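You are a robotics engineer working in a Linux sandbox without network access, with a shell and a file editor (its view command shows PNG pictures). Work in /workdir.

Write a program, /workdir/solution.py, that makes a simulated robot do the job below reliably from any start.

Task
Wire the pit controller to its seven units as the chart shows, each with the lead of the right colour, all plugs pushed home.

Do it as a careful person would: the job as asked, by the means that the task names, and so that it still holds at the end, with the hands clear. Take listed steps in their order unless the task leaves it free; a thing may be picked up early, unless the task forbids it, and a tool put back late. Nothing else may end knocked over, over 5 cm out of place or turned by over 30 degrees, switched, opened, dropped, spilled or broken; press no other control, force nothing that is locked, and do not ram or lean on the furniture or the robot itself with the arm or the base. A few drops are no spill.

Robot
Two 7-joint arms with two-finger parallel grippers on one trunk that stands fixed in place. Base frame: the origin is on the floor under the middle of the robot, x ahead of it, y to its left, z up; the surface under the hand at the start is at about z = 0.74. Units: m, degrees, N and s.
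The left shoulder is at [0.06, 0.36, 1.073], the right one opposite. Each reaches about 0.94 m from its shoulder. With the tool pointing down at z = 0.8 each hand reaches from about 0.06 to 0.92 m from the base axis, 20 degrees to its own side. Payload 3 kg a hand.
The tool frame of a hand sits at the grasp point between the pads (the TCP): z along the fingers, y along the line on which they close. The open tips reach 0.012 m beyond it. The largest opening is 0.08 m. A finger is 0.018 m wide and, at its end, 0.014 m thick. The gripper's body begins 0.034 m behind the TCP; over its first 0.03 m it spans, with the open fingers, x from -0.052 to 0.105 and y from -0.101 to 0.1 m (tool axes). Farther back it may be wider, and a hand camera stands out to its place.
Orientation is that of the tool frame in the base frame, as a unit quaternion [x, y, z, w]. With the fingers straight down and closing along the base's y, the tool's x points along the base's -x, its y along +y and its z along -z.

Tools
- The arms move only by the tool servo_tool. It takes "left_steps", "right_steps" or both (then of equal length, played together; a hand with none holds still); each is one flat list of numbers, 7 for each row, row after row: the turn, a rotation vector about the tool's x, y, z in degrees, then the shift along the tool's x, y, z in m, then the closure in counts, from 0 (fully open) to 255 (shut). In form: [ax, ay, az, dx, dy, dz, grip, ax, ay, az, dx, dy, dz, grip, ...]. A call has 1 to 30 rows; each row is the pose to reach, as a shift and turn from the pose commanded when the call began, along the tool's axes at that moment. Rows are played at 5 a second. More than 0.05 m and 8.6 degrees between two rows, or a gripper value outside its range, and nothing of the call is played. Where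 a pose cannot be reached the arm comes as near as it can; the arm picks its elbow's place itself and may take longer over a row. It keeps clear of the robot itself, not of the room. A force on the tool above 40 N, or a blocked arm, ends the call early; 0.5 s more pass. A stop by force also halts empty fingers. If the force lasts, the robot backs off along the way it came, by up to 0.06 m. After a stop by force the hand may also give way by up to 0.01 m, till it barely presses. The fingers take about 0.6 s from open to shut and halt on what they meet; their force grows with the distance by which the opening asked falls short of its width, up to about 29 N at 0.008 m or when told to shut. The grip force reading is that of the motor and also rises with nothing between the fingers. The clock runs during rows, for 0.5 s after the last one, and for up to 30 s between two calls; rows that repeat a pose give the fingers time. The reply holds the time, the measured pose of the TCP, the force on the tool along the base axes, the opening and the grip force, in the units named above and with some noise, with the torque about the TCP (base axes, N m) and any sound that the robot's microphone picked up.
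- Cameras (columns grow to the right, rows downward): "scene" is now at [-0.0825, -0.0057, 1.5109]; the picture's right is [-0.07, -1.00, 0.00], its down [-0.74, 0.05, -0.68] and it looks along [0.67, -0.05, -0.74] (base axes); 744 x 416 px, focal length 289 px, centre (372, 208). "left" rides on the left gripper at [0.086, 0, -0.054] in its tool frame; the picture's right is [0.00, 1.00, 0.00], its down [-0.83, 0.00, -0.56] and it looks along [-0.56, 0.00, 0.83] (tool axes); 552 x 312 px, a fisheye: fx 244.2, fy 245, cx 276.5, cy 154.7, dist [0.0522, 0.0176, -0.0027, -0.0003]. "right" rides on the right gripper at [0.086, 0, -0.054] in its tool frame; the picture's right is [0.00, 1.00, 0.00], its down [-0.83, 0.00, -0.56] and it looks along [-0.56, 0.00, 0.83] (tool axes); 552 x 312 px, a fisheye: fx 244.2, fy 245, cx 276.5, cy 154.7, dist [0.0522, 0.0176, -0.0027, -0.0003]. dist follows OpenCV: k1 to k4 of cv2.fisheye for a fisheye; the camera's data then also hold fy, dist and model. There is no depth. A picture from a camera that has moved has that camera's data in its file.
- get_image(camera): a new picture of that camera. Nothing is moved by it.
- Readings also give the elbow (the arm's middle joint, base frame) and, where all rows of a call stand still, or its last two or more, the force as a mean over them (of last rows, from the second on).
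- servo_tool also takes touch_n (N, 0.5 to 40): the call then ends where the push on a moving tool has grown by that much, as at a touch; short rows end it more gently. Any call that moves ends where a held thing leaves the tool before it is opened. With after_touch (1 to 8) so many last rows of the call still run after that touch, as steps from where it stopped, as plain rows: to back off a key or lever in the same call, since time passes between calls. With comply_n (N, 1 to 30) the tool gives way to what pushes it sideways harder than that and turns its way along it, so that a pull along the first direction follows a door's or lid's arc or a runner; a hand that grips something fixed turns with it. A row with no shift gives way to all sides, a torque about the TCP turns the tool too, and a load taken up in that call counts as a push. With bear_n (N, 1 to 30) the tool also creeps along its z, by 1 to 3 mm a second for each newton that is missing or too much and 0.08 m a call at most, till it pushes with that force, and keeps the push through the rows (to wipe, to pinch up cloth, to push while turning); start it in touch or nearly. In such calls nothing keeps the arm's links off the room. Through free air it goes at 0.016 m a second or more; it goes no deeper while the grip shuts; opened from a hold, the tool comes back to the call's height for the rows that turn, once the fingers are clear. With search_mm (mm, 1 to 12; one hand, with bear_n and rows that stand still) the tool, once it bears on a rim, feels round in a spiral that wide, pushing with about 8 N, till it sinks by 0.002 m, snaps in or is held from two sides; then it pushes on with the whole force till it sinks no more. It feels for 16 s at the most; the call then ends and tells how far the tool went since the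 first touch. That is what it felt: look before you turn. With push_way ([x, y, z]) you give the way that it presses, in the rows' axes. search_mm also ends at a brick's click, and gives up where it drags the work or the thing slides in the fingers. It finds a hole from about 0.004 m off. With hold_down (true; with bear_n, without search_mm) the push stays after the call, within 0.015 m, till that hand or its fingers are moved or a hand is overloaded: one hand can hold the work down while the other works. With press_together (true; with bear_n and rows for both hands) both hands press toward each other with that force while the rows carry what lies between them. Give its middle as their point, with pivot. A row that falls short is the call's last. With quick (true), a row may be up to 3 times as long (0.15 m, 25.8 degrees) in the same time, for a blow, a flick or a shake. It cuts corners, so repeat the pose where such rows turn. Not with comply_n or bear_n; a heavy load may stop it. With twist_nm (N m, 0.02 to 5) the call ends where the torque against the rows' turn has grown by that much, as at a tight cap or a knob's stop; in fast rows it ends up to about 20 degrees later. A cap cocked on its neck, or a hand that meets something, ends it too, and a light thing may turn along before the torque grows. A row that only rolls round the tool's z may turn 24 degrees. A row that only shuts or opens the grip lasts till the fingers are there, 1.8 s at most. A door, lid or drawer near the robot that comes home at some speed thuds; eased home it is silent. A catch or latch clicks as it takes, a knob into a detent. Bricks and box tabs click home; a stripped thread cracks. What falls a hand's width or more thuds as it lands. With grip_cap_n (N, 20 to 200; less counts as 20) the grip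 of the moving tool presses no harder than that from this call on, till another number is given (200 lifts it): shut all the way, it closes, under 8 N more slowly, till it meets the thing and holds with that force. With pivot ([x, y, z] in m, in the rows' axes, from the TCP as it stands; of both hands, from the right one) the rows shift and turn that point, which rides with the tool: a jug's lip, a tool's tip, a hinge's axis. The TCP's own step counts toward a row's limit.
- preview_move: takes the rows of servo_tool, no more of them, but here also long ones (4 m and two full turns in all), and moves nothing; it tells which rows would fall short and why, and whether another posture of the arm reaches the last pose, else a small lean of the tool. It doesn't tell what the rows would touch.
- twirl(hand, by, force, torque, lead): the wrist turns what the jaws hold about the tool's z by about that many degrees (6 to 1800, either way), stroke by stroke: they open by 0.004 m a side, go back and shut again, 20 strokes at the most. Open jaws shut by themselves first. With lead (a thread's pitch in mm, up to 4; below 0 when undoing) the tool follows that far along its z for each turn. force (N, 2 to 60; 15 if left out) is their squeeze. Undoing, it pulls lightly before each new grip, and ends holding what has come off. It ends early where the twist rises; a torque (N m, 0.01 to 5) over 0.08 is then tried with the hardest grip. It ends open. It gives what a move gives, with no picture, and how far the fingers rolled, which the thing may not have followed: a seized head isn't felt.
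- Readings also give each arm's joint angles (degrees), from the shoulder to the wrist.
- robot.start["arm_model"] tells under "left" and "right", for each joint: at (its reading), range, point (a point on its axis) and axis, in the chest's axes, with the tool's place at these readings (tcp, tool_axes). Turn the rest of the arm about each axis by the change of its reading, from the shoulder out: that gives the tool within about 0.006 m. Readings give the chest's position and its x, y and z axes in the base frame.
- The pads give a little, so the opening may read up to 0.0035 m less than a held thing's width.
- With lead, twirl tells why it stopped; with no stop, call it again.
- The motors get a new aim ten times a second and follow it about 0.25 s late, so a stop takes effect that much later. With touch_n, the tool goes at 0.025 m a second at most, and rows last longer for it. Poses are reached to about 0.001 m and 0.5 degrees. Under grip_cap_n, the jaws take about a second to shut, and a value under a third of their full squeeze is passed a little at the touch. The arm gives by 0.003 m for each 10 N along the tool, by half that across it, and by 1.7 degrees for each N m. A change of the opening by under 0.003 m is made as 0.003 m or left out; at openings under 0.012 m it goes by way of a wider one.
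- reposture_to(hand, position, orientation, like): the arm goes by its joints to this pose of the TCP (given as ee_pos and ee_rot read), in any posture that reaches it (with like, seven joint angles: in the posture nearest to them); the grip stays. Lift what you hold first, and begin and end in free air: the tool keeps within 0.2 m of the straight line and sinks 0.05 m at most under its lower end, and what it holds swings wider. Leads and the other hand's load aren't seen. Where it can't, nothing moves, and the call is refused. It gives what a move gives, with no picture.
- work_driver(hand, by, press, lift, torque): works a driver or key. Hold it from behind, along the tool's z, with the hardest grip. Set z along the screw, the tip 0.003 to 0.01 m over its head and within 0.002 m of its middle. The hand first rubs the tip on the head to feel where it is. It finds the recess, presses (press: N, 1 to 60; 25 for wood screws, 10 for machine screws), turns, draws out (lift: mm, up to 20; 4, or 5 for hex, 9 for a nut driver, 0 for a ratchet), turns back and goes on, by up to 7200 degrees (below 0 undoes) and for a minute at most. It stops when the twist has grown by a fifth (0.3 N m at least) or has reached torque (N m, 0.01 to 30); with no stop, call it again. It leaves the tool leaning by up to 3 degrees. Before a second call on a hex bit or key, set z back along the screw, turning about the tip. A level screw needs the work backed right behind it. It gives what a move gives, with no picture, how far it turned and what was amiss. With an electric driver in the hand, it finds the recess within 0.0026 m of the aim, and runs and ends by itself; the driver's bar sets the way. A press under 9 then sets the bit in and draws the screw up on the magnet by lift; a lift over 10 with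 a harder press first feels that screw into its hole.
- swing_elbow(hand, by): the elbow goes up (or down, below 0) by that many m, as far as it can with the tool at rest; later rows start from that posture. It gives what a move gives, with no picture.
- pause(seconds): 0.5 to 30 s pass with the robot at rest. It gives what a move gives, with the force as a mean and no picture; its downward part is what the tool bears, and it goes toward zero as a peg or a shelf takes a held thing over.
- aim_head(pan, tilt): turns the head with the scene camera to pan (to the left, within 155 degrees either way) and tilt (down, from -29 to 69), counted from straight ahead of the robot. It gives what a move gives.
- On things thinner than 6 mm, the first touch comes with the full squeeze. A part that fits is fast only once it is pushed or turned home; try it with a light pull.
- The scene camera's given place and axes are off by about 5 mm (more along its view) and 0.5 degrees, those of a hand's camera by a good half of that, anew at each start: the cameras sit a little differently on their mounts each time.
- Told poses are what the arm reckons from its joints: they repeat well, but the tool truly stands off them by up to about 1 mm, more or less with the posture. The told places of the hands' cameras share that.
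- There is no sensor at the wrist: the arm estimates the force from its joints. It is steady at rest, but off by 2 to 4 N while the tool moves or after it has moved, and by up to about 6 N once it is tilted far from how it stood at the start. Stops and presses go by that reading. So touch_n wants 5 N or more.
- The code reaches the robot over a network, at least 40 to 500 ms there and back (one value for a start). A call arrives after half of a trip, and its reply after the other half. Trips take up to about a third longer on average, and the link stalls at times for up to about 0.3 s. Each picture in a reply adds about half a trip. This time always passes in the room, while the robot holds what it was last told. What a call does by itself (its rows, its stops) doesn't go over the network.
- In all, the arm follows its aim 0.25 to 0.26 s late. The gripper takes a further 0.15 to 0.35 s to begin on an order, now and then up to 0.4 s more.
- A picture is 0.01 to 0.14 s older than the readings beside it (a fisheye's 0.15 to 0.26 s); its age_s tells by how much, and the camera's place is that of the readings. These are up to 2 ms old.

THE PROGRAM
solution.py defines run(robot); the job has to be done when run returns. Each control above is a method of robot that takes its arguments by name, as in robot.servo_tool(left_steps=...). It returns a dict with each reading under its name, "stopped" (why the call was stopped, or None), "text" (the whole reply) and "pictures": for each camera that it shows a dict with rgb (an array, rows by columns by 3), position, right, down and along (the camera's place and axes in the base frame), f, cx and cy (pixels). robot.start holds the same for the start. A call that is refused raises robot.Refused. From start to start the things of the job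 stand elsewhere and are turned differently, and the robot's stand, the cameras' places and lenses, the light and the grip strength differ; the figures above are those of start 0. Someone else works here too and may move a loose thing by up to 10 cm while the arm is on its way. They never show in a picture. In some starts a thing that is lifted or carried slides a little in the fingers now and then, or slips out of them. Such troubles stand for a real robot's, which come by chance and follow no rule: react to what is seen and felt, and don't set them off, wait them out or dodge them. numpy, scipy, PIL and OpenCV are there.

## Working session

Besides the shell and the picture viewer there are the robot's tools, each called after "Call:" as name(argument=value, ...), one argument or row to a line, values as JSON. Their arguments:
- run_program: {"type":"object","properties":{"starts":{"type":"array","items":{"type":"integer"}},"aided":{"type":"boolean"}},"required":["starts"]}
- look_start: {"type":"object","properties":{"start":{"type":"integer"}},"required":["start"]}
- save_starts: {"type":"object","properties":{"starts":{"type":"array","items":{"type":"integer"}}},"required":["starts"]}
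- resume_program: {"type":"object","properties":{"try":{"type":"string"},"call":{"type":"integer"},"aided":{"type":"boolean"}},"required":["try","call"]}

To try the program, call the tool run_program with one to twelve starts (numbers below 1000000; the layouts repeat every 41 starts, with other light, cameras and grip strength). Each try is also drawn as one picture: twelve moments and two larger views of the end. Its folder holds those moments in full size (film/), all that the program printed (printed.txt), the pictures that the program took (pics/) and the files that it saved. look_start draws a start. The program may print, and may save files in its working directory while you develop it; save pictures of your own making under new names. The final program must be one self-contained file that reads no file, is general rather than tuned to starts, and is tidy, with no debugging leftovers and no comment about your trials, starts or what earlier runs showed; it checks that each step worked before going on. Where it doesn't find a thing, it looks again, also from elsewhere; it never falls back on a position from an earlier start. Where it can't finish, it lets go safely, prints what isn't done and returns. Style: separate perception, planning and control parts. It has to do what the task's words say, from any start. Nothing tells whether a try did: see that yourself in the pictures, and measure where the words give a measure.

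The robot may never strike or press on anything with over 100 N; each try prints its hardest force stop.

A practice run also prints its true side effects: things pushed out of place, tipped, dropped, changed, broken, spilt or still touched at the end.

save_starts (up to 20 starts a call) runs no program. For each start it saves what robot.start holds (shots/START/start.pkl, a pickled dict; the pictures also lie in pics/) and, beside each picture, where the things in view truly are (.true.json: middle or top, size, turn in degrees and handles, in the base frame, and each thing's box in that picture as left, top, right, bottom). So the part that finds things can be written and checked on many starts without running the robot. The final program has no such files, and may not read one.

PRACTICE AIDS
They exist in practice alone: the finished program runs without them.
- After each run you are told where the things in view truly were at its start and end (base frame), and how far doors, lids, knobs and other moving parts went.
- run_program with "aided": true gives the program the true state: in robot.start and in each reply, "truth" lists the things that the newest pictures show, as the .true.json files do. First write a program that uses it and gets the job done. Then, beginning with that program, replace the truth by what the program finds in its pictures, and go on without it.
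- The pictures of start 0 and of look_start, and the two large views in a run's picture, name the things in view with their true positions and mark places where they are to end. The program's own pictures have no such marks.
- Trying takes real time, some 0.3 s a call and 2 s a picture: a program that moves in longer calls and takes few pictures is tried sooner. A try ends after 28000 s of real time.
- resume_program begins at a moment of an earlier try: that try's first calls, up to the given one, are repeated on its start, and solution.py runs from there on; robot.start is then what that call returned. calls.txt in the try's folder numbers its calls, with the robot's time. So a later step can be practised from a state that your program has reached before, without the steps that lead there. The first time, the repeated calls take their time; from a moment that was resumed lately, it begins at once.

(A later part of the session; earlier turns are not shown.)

View /workdir/v/m0.png

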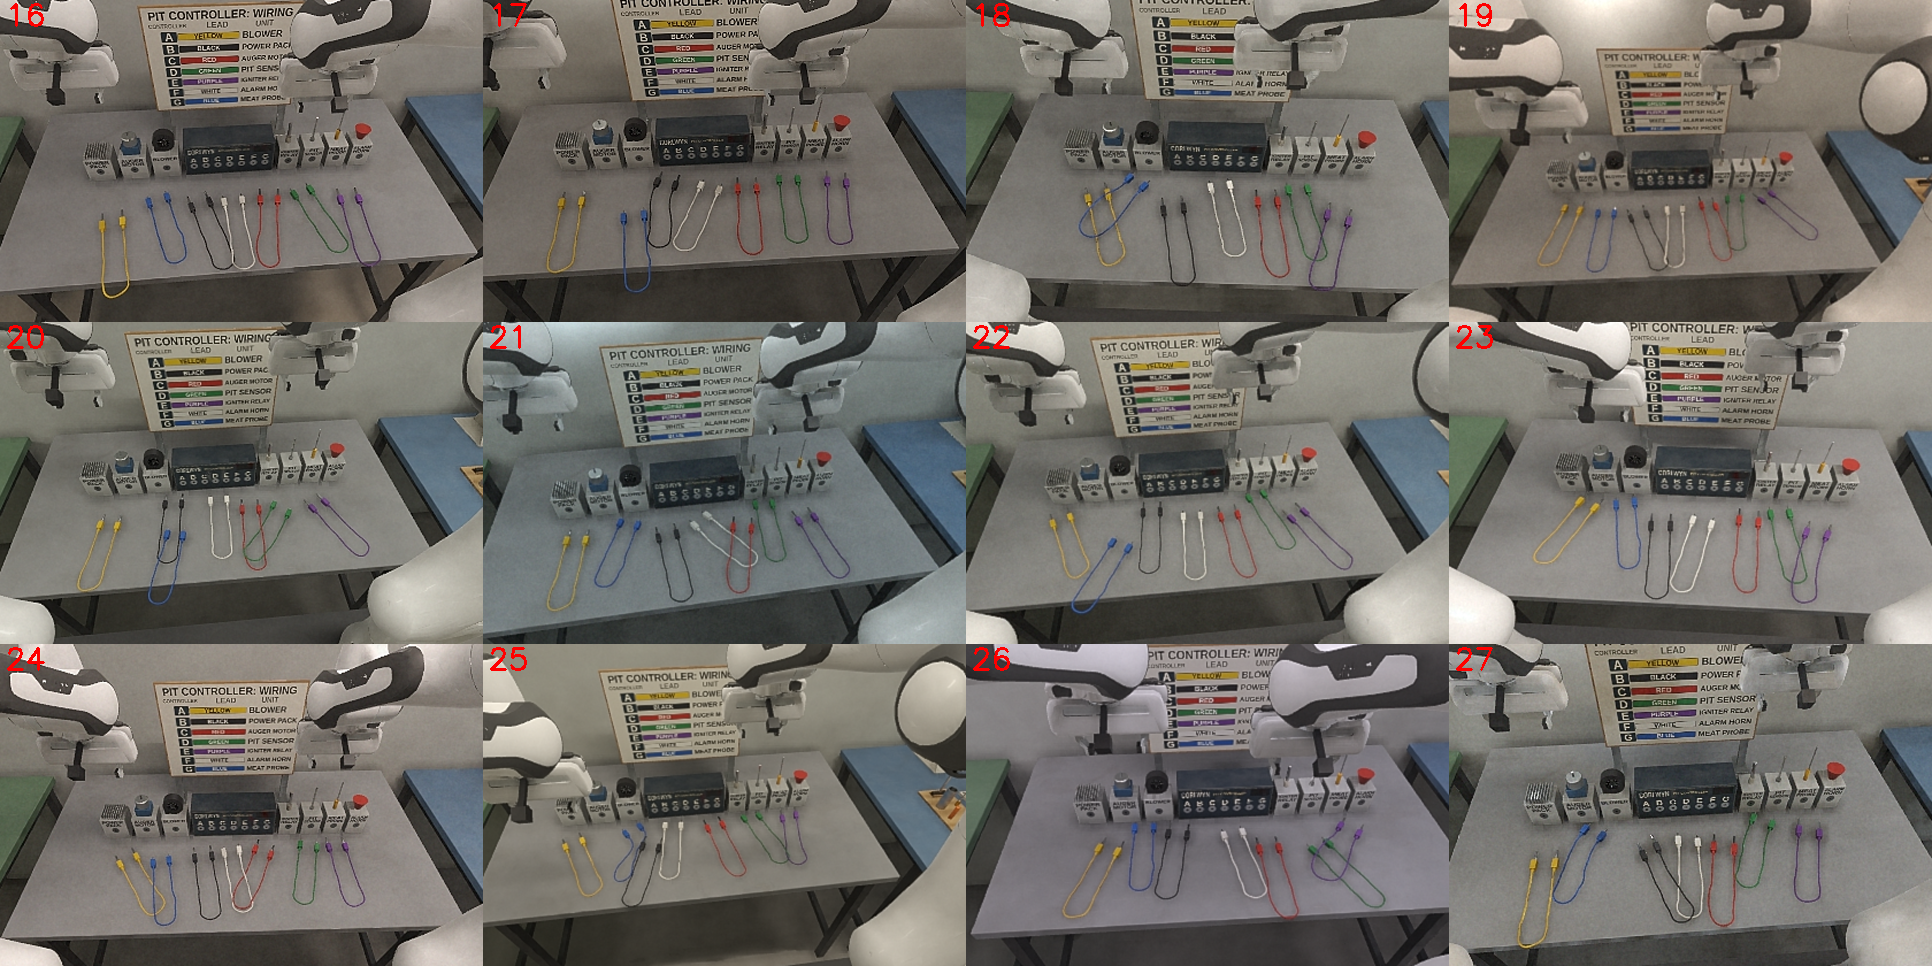

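View /workdir/v/m1.png

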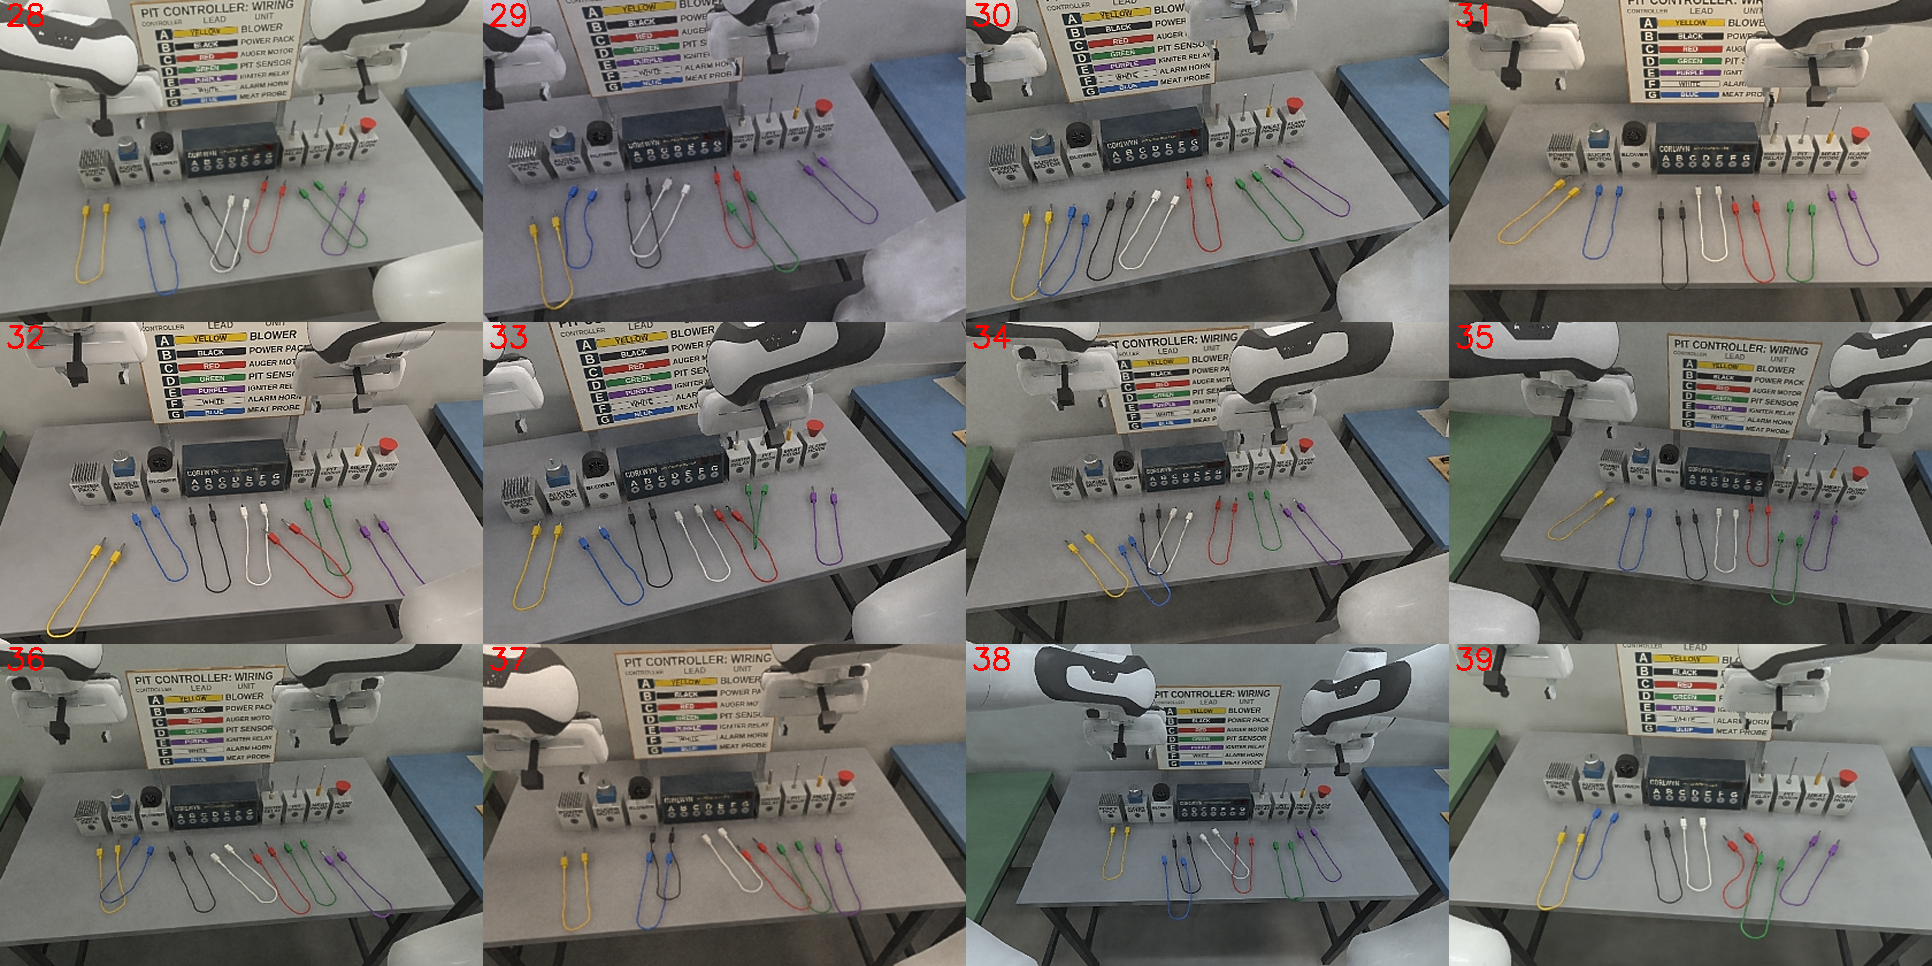

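```bash
cd /workdir && cat > base.py <<'E'
import numpy as np, cv2, pickle, time
from scipy.spatial.transform import Rotation as Rot, Slerp

def tool_rot(yaw=0.0, tilt=0.0):
    """fingers down, tilted forward by tilt, heading yaw (deg)"""
    return Rot.from_euler('z', yaw, degrees=True) * Rot.from_euler('y', -tilt, degrees=True) * Rot.from_quat([0,1,0,0])

class Arm:
    def __init__(s, robot, name):
        s.robot=robot; s.name=name; s.grip=0
        s.take(robot.start); s.sync()
    def take(s, r):
        s.r=r
        s.pos=np.array(r[s.name+'_ee_pos']); s.rot=Rot.from_quat(r[s.name+'_ee_rot'])
    def sync(s):
        s.cp=s.pos.copy(); s.cr=s.rot
    def rows(s, path):
        out=[]
        for p,R,g in path:
            out+=list((s.cr.inv()*R).as_rotvec(degrees=True))+list(s.cr.inv().apply(p-s.cp))+[g]
        return [float(v) for v in out]
    def line(s,p,R=None,g=None,step=0.04,turn=7,hold=0):
        p=np.array(p,float); R=s.cr if R is None else R; g=s.grip if g is None else g
        n=max(1,int(np.ceil(max(np.linalg.norm(p-s.cp)/step,np.degrees((s.cr.inv()*R).magnitude())/turn))))
        rv=(s.cr.inv()*R).as_rotvec()
        return [(s.cp+(p-s.cp)*k/n, s.cr*Rot.from_rotvec(rv*k/n), g) for k in range(1,n+1)]+[(p,R,g)]*hold
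    def play(s,path,**kw):
        for i in range(0,len(path),30):
            part=path[i:i+30]
            r=s.robot.servo_tool(**{s.name+'_steps':s.rows(part)},**kw)
            s.take(r); s.cp,s.cr,s.grip=part[-1]
            if r['stopped']:
                print('STOP',r['stopped']); s.sync(); break
        return r
    def move(s,p,R=None,g=None,step=0.04,turn=7,hold=0,**kw):
        return s.play(s.line(p,R,g,step,turn,hold),**kw)
    def pic(s):
        r=s.robot.get_image(camera=s.name)
        return r
E
cat > ex1.py <<'E'
def run(robot):
    L=Arm(robot,'left'); Rr=Arm(robot,'right')
    log=[]
    def snap(a,tag):
        r=a.pic(); log.append((tag,r)); print(tag, r['text'][:300].replace('\n',' | '))
    r=Rr.move([0.45,-0.45,1.05],tool_rot(0,0))
    print(r['text'], list(r.keys()), r['pictures'].keys())
    L.move([0.45,0.45,1.05],tool_rot(0,0))
    log.append(('scene',robot.get_image(camera='scene')))
    for y in (0.3,0.15,0.0):
        L.move([0.66,y,0.88],tool_rot(0,25),hold=1); snap(L,f'L{y}')
    L.move([0.68,0.0,0.84],tool_rot(0,35),hold=1); snap(L,f'Lc')
    L.move([0.64,0.0,0.84],tool_rot(0,0),hold=1); snap(L,f'Lp')
    L.move([0.61,0.052,0.79],tool_rot(0,0),hold=1); snap(L,f'Lp2')
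    L.move([0.61,0.052,0.88],tool_rot(0,0),hold=1)
    L.move([0.62,0.25,0.88],tool_rot(-70,10),hold=1); snap(L,f'Ls')
    L.move([0.45,0.45,1.05],tool_rot(0,0))
    for y in (-0.35,-0.2,-0.05):
        Rr.move([0.66,y,0.88],tool_rot(0,25),hold=1); snap(Rr,f'R{y}')
    Rr.move([0.68,-0.34,0.8],tool_rot(0,0),hold=1); snap(Rr,f'Rp')
    Rr.move([0.6,-0.34,0.95],tool_rot(0,0),hold=1)
    pickle.dump(log,open('log.pkl','wb'))
E
cat base.py ex1.py > solution.py
```

```text
(no output)
```

Call:
run_program(
  starts=[0],
  aided=true,
)

```text
start 0: the program ran to its end; ended at 31 s after 28 calls; force stops 0; side effects: none; picture: runs/004_start0/film.png
truly, at the start (base frame, m): black lead middle [0.461, 0.049, 0.743]; black plug middle [0.595, 0.079, 0.747], turned -89.0 degrees; black plug middle [0.596, 0.025, 0.747], turned -89.0 degrees; red lead middle [0.487, -0.153, 0.743]; red plug middle [0.624, -0.148, 0.747], turned -100.0 degrees; red plug middle [0.615, -0.201, 0.747], turned -100.0 degrees; yellow lead middle [0.498, 0.333, 0.743]; yellow plug middle [0.634, 0.317, 0.747], turned -108.0 degrees; yellow plug middle [0.617, 0.266, 0.747], turned -108.0 degrees; purple lead middle [0.417, -0.419, 0.743]; purple plug middle [0.549, -0.383, 0.747], turned -86.0 degrees; purple plug middle [0.553, -0.437, 0.747], turned -86.0 degrees; green lead middle [0.545, -0.294, 0.743]; green plug middle [0.67, -0.324, 0.747], turned -116.0 degrees; green plug middle [0.647, -0.372, 0.747], turned -116.0 degrees; blue lead middle [0.466, 0.23, 0.743]
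truly, at the end (base frame, m): black lead middle [0.461, 0.049, 0.743]; black plug middle [0.595, 0.079, 0.747], turned -89.0 degrees; black plug middle [0.596, 0.025, 0.747], turned -89.0 degrees; red lead middle [0.487, -0.153, 0.743]; red plug middle [0.624, -0.148, 0.747], turned -100.0 degrees; red plug middle [0.615, -0.201, 0.747], turned -100.0 degrees; yellow lead middle [0.498, 0.333, 0.743]; yellow plug middle [0.634, 0.317, 0.747], turned -108.0 degrees; yellow plug middle [0.617, 0.266, 0.747], turned -108.0 degrees; purple lead middle [0.417, -0.419, 0.743]; purple plug middle [0.549, -0.383, 0.747], turned -86.0 degrees; purple plug middle [0.553, -0.437, 0.747], turned -86.0 degrees; green lead middle [0.545, -0.294, 0.743]; green plug middle [0.67, -0.324, 0.747], turned -116.0 degrees; green plug middle [0.647, -0.372, 0.747], turned -116.0 degrees; blue lead middle [0.466, 0.23, 0.743]
time_s: 2.0
left_ee_pos: [0.6076, 0.2146, 1.1122]
left_ee_rot: [-0.001, 1.0, 0.0, 0.0]
left_force: [-0.1, -0.4, 0.4]
left_moment: [0.02, -0.05, 0.19]
left_gripper_width: 0.08
left_grip_force: 0.1
left_joint angles: [10.5, 1.6, 4.5, 110.3, -0.1, 68.0, 15.0]
left_elbow: [0.1492, 0.3371, 1.3869]
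right_ee_pos: [0.4499, -0.4499, 1.0493]
right_ee_rot: [-0.001, 1.0, 0.001, 0.001]
right_force: [0.7, 0.9, 0.5]
right_moment: [-0.16, 0.12, 0.03]
right_gripper_width: 0.08
right_grip_force: 0.1
right_joint angles: [-5.0, -24.7, -7.8, 147.2, -3.7, 57.2, -10.1]
right_elbow: [0.0011, -0.3661, 1.3941]
right joints allow a turn about the tool's z of: [180.0, -240.0]
chest position: [0.0, 0.0001, 1.0729]
chest axes: [[1.0, -0.0001, -0.0002], [0.0001, 1.0, -0.0001], [0.0002, 0.0001, 1.0]]
head pan, tilt: [-4.0, 47.5] ['stopped', 'text', 'time_s', 'left_ee_pos', 'left_ee_rot', 'left_force', 'left_moment', 'left_gripper_width', 'left_grip_force', 'left_joint angles', 'left_elbow', 'right_ee_pos', 'right_ee_rot', 'right_force', 'right_moment', 'right_gripper_width', 'right_grip_force', 'right_joint angles', 'right_elbow', "right joints allow a turn about the tool's z of", 'chest position', 'chest axes', 'head pan, tilt', 'truth', 'pictures'] dict_keys([])
L0.3 taken
L0.15 taken
L0.0 taken
Lc taken
Lp taken
Lp2 taken
Ls taken
R-0.35 taken
R-0.2 taken
R-0.05 taken
Rp taken
```

```bash
cd /workdir && ls runs/004_start0 runs/004_start0/pics; cat runs/004_start0/calls.txt | head -40; python3 - <<'E'
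import pickle,cv2,numpy as np
log=pickle.load(open('runs/004_start0/log.pkl','rb'))
print(log[1][1].keys())
ims=[]
for tag,r in log[1:]:
    for c,p in r['pictures'].items():
        im=cv2.resize(p['rgb'][::-1,::-1],None,fx=1.7,fy=1.7,interpolation=cv2.INTER_CUBIC).copy()
        cv2.putText(im,tag,(5,25),0,1,(255,0,0),2); ims.append(im)
ims.append(ims[0]*0)
for k in (0,6):
    m=np.vstack([np.hstack(ims[k+j:k+j+2]) for j in (0,2,4)])
    cv2.imwrite(f'v/m{k//6}.png',m[...,::-1])
E
```

```text
runs/004_start0:
calls.txt
film
film.png
log.pkl
pics
printed.txt
solution.py

runs/004_start0/pics:
000_left.json
000_left.png
000_right.json
000_right.png
000_scene.json
000_scene.png
003_scene.json
003_scene.png
005_left.json
005_left.png
007_left.json
007_left.png
010_left.json
010_left.png
012_left.json
012_left.png
014_left.json
014_left.png
016_left.json
016_left.png
020_left.json
020_left.png
024_right.json
024_right.png
026_right.json
026_right.png
029_right.json
029_right.png
031_right.json
031_right.png
1 2.0 s servo_tool
2 4.1 s servo_tool
3 4.2 s get_image
4 6.5 s servo_tool
5 6.6 s get_image
6 8.3 s servo_tool
7 8.3 s get_image
8 10.1 s servo_tool
9 10.1 s get_image
10 11.3 s servo_tool
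11 11.3 s get_image
12 13.1 s servo_tool
13 13.1 s get_image
14 14.3 s servo_tool
15 14.3 s get_image
16 15.7 s servo_tool
17 18.7 s servo_tool
18 18.7 s get_image
19 21.5 s servo_tool
20 23.8 s servo_tool
21 23.9 s get_image
22 25.6 s servo_tool
23 25.6 s get_image
24 27.2 s servo_tool
25 27.2 s get_image
26 29.6 s servo_tool
27 29.7 s get_image
28 31.4 s servo_tool
dict_keys(['stopped', 'text', 'taken', 'truth', 'pictures'])
```

View /workdir/v/m0.png

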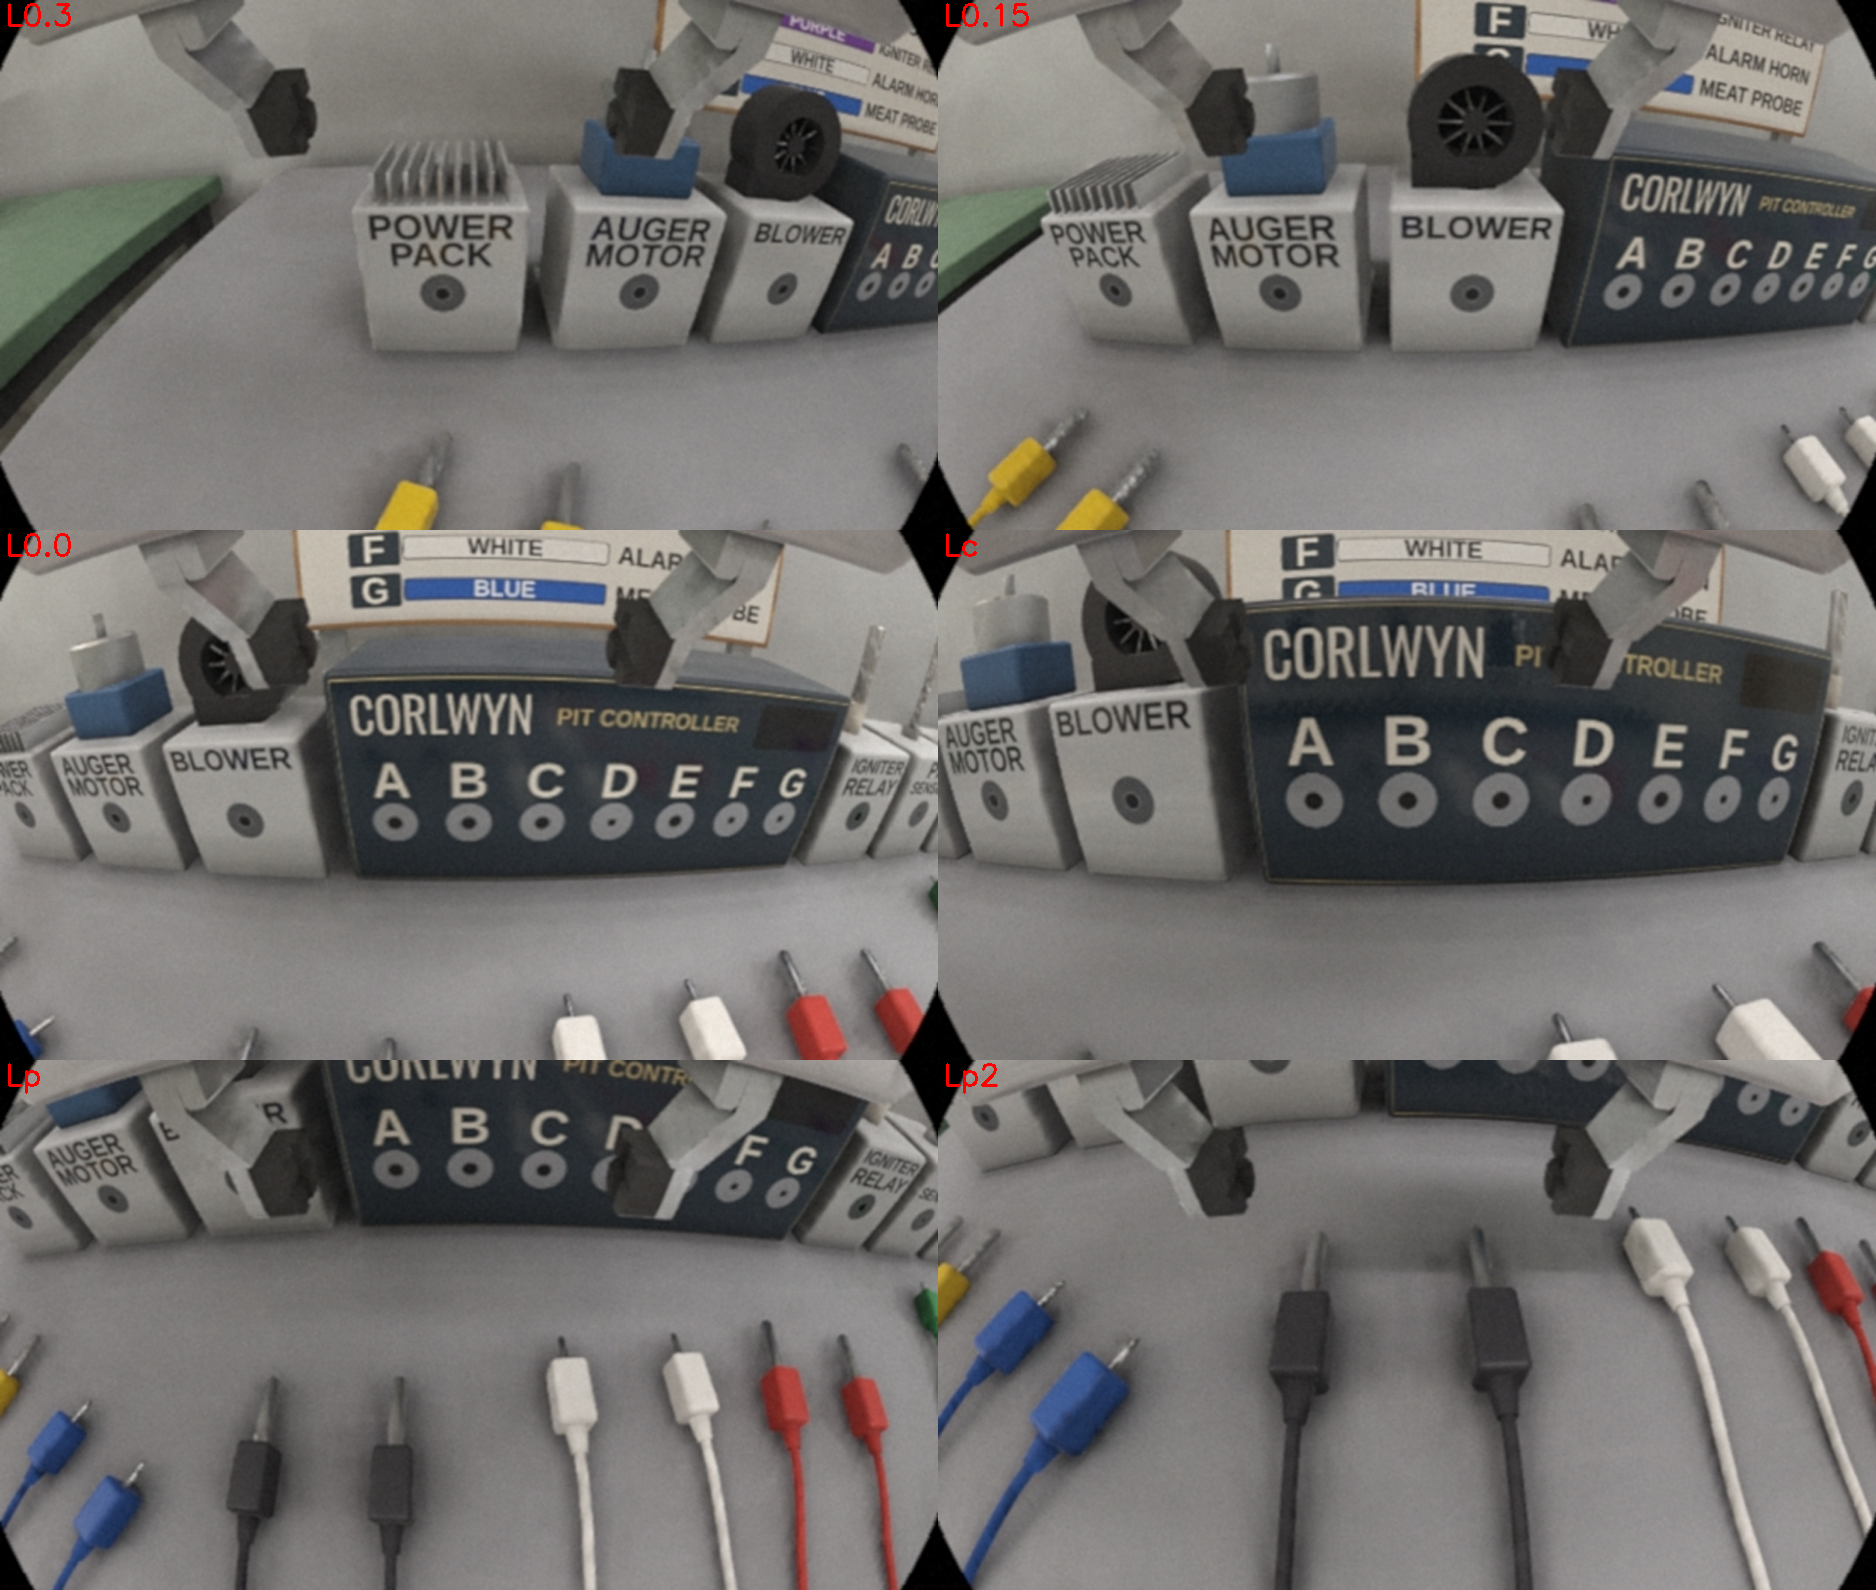

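View /workdir/v/m1.png

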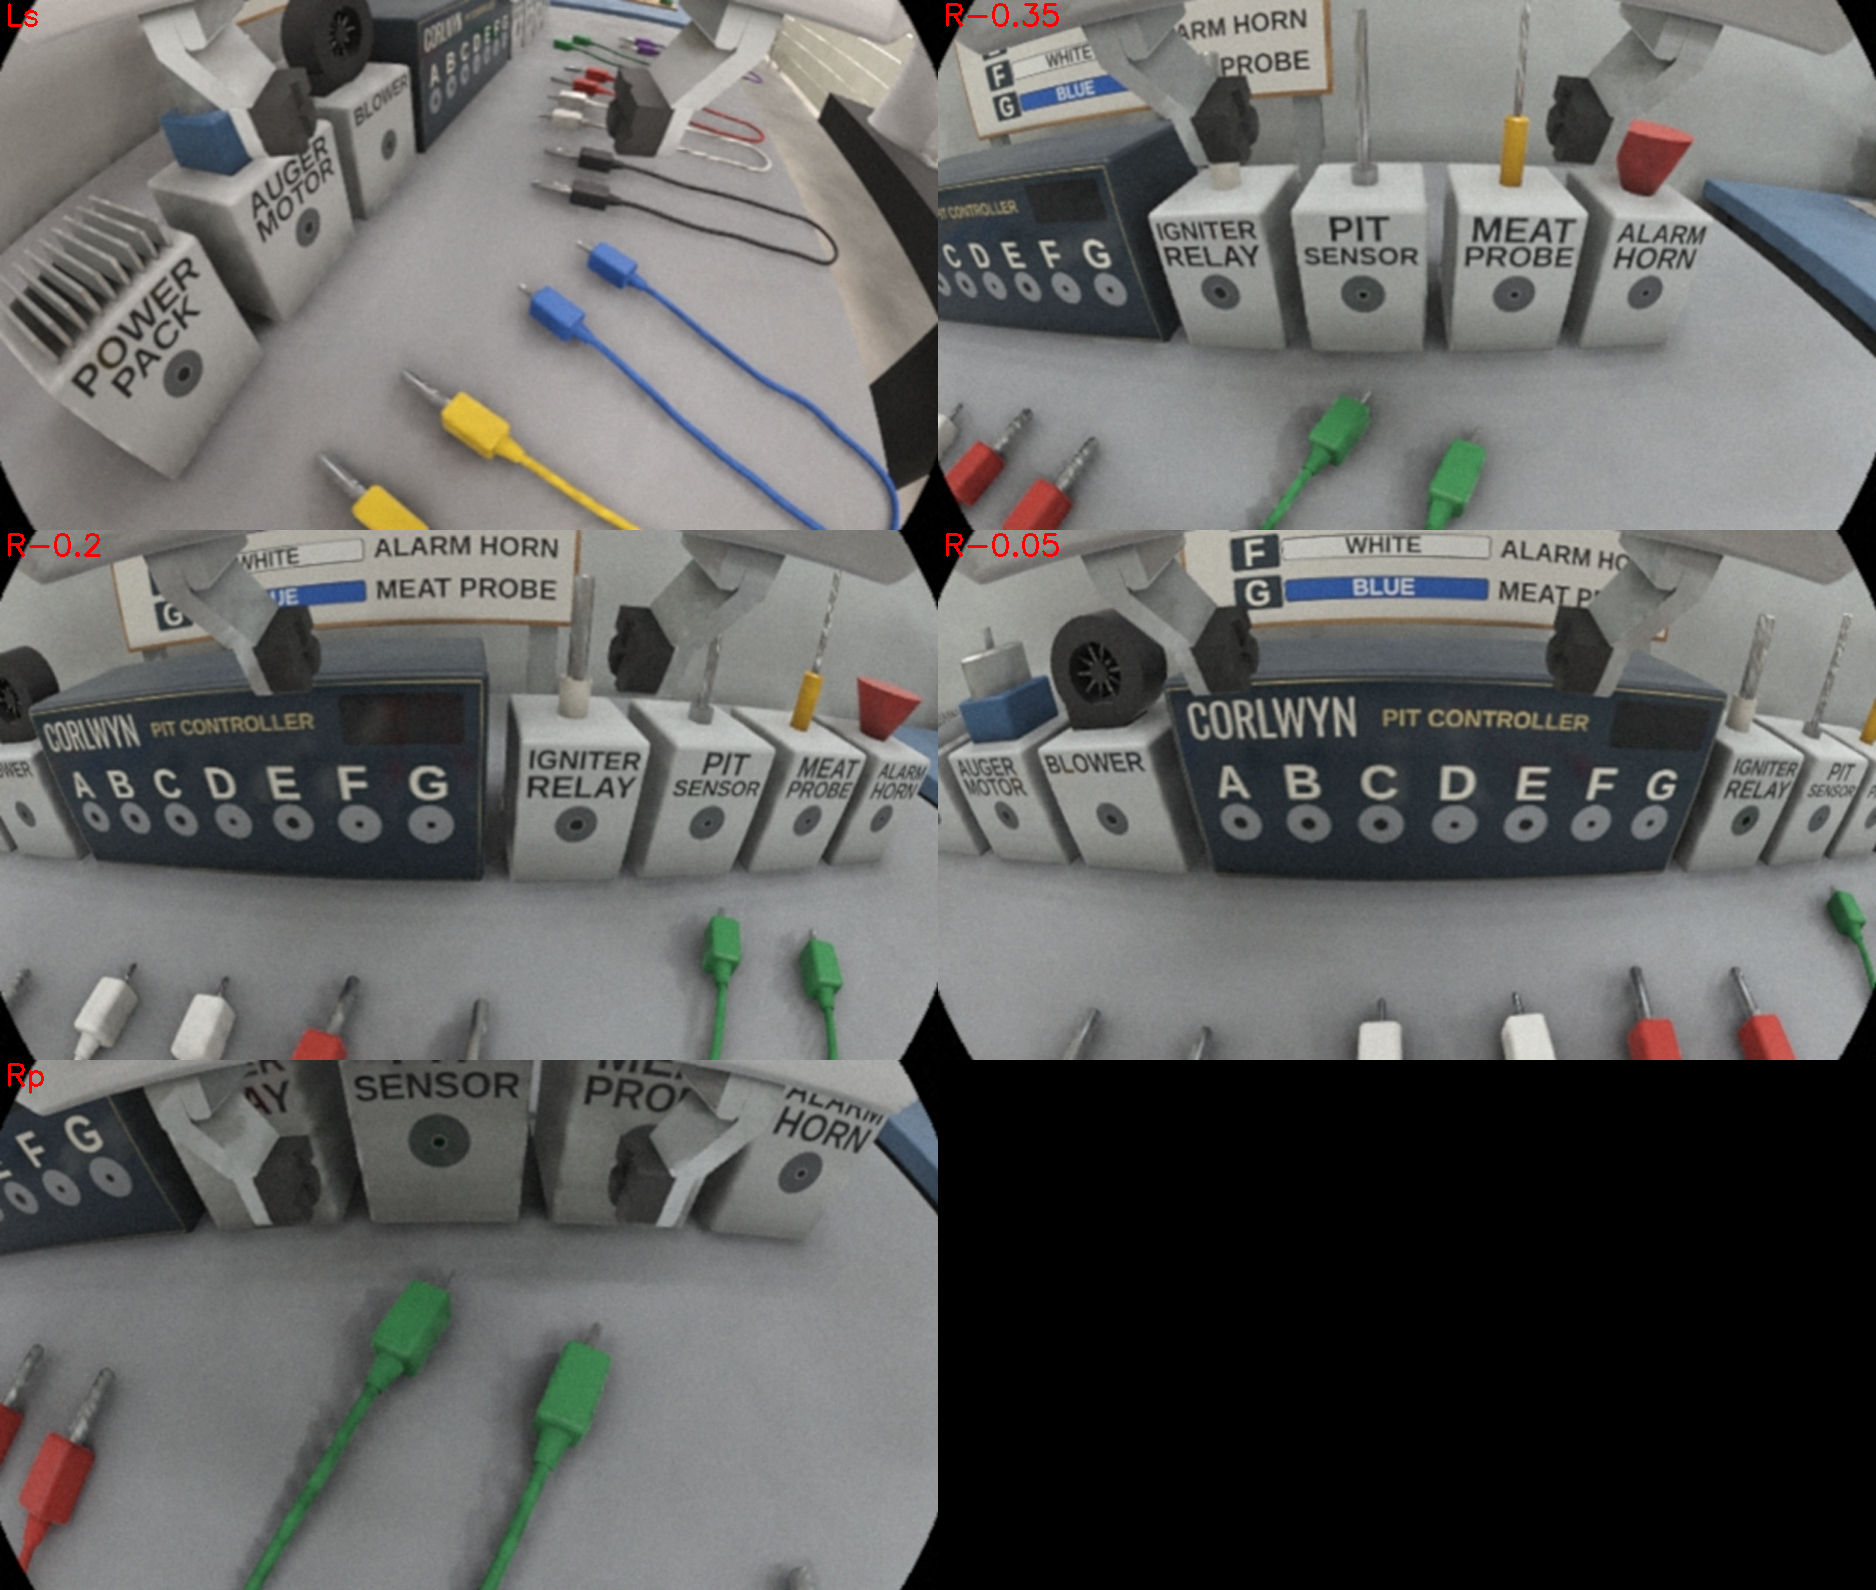

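```bash
cd /workdir && cat > cam.py <<'E'
import numpy as np, cv2
class Cam:
    def __init__(s,p):
        s.rgb=p['rgb']; s.o=np.array(p['position'],float)
        R=np.array([p['right'],p['down'],p['along']],float); u,_,vt=np.linalg.svd(R); s.R=u@vt
        s.fx=p['f']; s.fy=p.get('fy',p['f']); s.cx=p['cx']; s.cy=p['cy']; s.k=p.get('dist')
    def project(s,P):
        q=(np.asarray(P,float)-s.o)@s.R.T
        if s.k is None:
            x=q[...,0]/q[...,2]; y=q[...,1]/q[...,2]
        else:
            r=np.hypot(q[...,0],q[...,1])+1e-12; t=np.arctan2(r,q[...,2]); k=s.k
            d=t*(1+t*t*(k[0]+t*t*(k[1]+t*t*(k[2]+t*t*k[3]))))
            x=q[...,0]*d/r; y=q[...,1]*d/r
        return np.stack([s.cx+s.fx*x,s.cy+s.fy*y],-1)
    def ray(s,uv):
        uv=np.asarray(uv,float); x=(uv[...,0]-s.cx)/s.fx; y=(uv[...,1]-s.cy)/s.fy
        if s.k is None: q=np.stack([x,y,np.ones_like(x)],-1)
        else:
            d=np.hypot(x,y)+1e-12; t=d.copy(); k=s.k
            for _ in range(12): t=d/(1+t*t*(k[0]+t*t*(k[1]+t*t*(k[2]+t*t*k[3]))))
            q=np.stack([x/d*np.sin(t),y/d*np.sin(t),np.cos(t)],-1)
        q=q/np.linalg.norm(q,axis=-1,keepdims=True)
        return q@s.R
    def hit(s,uv,p0,n):
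        r=s.ray(uv); return s.o+r*(((np.asarray(p0)-s.o)@n)/(r@n))[...,None]
    def sample(s,P):
        uv=s.project(P).astype(np.float32)
        return cv2.remap(s.rgb,uv[...,0],uv[...,1],cv2.INTER_CUBIC)
def tri(cams,uvs):
    A=np.zeros((3,3));b=np.zeros(3)
    for c,uv in zip(cams,uvs):
        r=c.ray(uv); M=np.eye(3)-np.outer(r,r); A+=M; b+=M@c.o
    P=np.linalg.solve(A,b)
    return P,[np.linalg.norm(c.project(P)-uv) for c,uv in zip(cams,uvs)]
E
python3 - <<'E'
import pickle,cv2,numpy as np
from cam import *
np.set_printoptions(precision=4,suppress=True)
log=pickle.load(open('runs/004_start0/log.pkl','rb'))
C={t:Cam(list(r['pictures'].values())[0]) for t,r in log}
def px(x,y):
    x%=938;y%=530
    return np.array([551-((x+.5)/1.7-.5),311-((y+.5)/1.7-.5)])
def T(n,d):
    P,e=tri([C[k] for k in d],[px(*v) for v in d.values()]); print(n,P,np.round(e,1))
T('power',{'L0.3':(442,293),'L0.15':(1114,290),'Ls':(182,374)})
T('auger',{'L0.3':(639,292),'L0.15':(1279,293),'Ls':(308,228),'L0.0':(116,817)})
T('blower',{'L0.3':(782,289),'L0.15':(1471,293),'Ls':(389,145),'L0.0':(245,820),'Lc':(1133,801)})
T('A',{'L0.15':(1622,292),'L0.0':(395,823),'Lc':(1314,800),'Lp':(395,1170)})
T('B',{'L0.15':(1678,291),'L0.0':(468,823),'Lc':(1407,800),'Lp':(470,1169)})
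T('G',{'R-0.35':(1110,290),'R-0.2':(430,825),'R-0.05':(1649,823)})
T('A',{'R-0.2':(96,817),'R-0.05':(1240,823)})
T('ign',{'R-0.35':(1220,293),'R-0.2':(576,825),'R-0.05':(1745,821)})
T('pit',{'R-0.35':(1362,295),'R-0.2':(707,823),'Rp':(439,1141)})
T('meat',{'R-0.35':(1513,295),'R-0.2':(808,821)})
T('horn',{'R-0.35':(1645,293),'R-0.2':(880,818),'Rp':(800,1173)})
T('ctl TL',{'L0.0':(327,675),'L0.15':(1612,152)})
T('ctl TR',{'R-0.2':(487,677),'R-0.35':(1172,177)})
T('ign rod top',{'R-0.2':(585,576),'R-0.05':(1767,614)})
T('ign base',{'R-0.2':(573,715),'R-0.35':(1226,187)})
T('pit rod top',{'R-0.35':(1362,10),'R-0.05':(1846,614)})
T('pit base',{'R-0.35':(1364,180),'R-0.2':(701,719)})
T('fan c',{'L0.3':(797,146),'L0.15':(1476,123)})
T('fan top',{'L0.3':(797,88),'L0.15':(1476,55)})
T('chart BL',{'L0.0':(300,627),'L0.3':(660,96)})
T('chart BR',{'R-0.2':(577,622),'R-0.35':(1333,92)})
E
```

```text
power [0.7256 0.3124 0.779 ] [0.9 0.7 1.7]
auger [0.7259 0.2126 0.7783] [0.7 0.2 0.7 0.2]
blower [0.7267 0.1175 0.7775] [0.6 0.2 0.3 0.4 0.3]
A [0.7266 0.0351 0.777 ] [0.2 0.2 0.8 0.9]
B [ 0.726  -0.0012  0.7772] [0.2 0.7 0.4 1.1]
G [ 0.725  -0.1824  0.776 ] [1.  0.1 1. ]
A [0.727  0.0348 0.7754] [0.5 0.7]
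ign [ 0.7245 -0.2546  0.7758] [1.1 0.4 1. ]
pit [ 0.7245 -0.3299  0.7761] [1.2 0.3 1.6]
meat [ 0.7224 -0.4031  0.7771] [0.5 0.4]
horn [ 0.7248 -0.4808  0.7752] [1.1 0.7 2.3]
ctl TL [0.7279 0.0589 0.8509] [0.6 0.6]
ctl TR [ 0.7764 -0.2119  0.8296] [6.2 5.7]
ign rod top [ 0.7595 -0.2556  0.8908] [0.3 0.2]
ign base [ 0.7572 -0.2551  0.8219] [0.4 0.4]
pit rod top [ 0.7609 -0.3308  0.905 ] [0.4 0.3]
pit base [ 0.7568 -0.3295  0.8232] [0.7 0.6]
fan c [0.7518 0.1169 0.8549] [0.1 0.1]
fan top [0.763  0.1167 0.8856] [0. 0.]
chart BL [0.8991 0.138  0.8539] [1. 1.]
chart BR [ 0.9051 -0.2915  0.8504] [0.5 0.5]
```

```bash
cd /workdir && python3 - <<'E'
import pickle,cv2,numpy as np
from cam import *
log=pickle.load(open('runs/004_start0/log.pkl','rb'))
C={t:Cam(list(r['pictures'].values())[0]) for t,r in log}
ims=[]
for t,y0 in (('L0.3',.3),('L0.15',.15),('Lc',0),('R-0.2',-.2),('R-0.35',-.37),('Rp',-.34)):
    ys=y0+np.arange(150,-150,-1/3)/1000; zs=np.arange(870,730,-1/3)/1000
    Y,Z=np.meshgrid(ys,zs); im=C[t].sample(np.stack([Y*0+0.7258,Y,Z],-1))
    for y in np.arange(-0.6,0.5,0.01):
        c=int((ys[0]-y)*3000); cv2.line(im,(c,0),(c,8),(255,0,0),1)
        if round(y*100)%5==0: cv2.putText(im,f'{y:.2f}',(c-15,22),0,.45,(255,0,0),1)
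    for z in np.arange(.73,.87,.01):
        r=int((zs[0]-z)*3000); cv2.line(im,(0,r),(8,r),(255,0,0),1); cv2.putText(im,f'{z:.2f}',(10,r+4),0,.4,(255,0,0),1)
    ims.append(im)
m=np.vstack([np.hstack(ims[j:j+2]) for j in (0,2,4)])
cv2.imwrite('v/m0.png',m[...,::-1])
ims=[]
for t,c in (('Lp2',(.595,.079)),('Lp2',(.596,.025)),('Rp',(.67,-.324)),('Rp',(.647,-.372)),('Lp',(.62,-.05)),('Ls',(.617,.266))):
    xs=c[0]+np.arange(50,-50,-1/6)/1000; ys=c[1]+np.arange(25,-25,-1/6)/1000
    Y,X=np.meshgrid(ys,xs); 
    col=[]
    for z in (.7475,.755):
        im=C[t].sample(np.stack([X,Y,X*0+z],-1))
        for k in range(0,600,60): cv2.line(im,(0,k),(10,k),(255,0,0),1)
        cv2.drawMarker(im,(150,300),(255,0,0),0,10)
        col.append(im)
    ims.append(np.vstack(col))
cv2.imwrite('v/m1.png',np.hstack(ims)[...,::-1])
E
```

```text
(no output)
```

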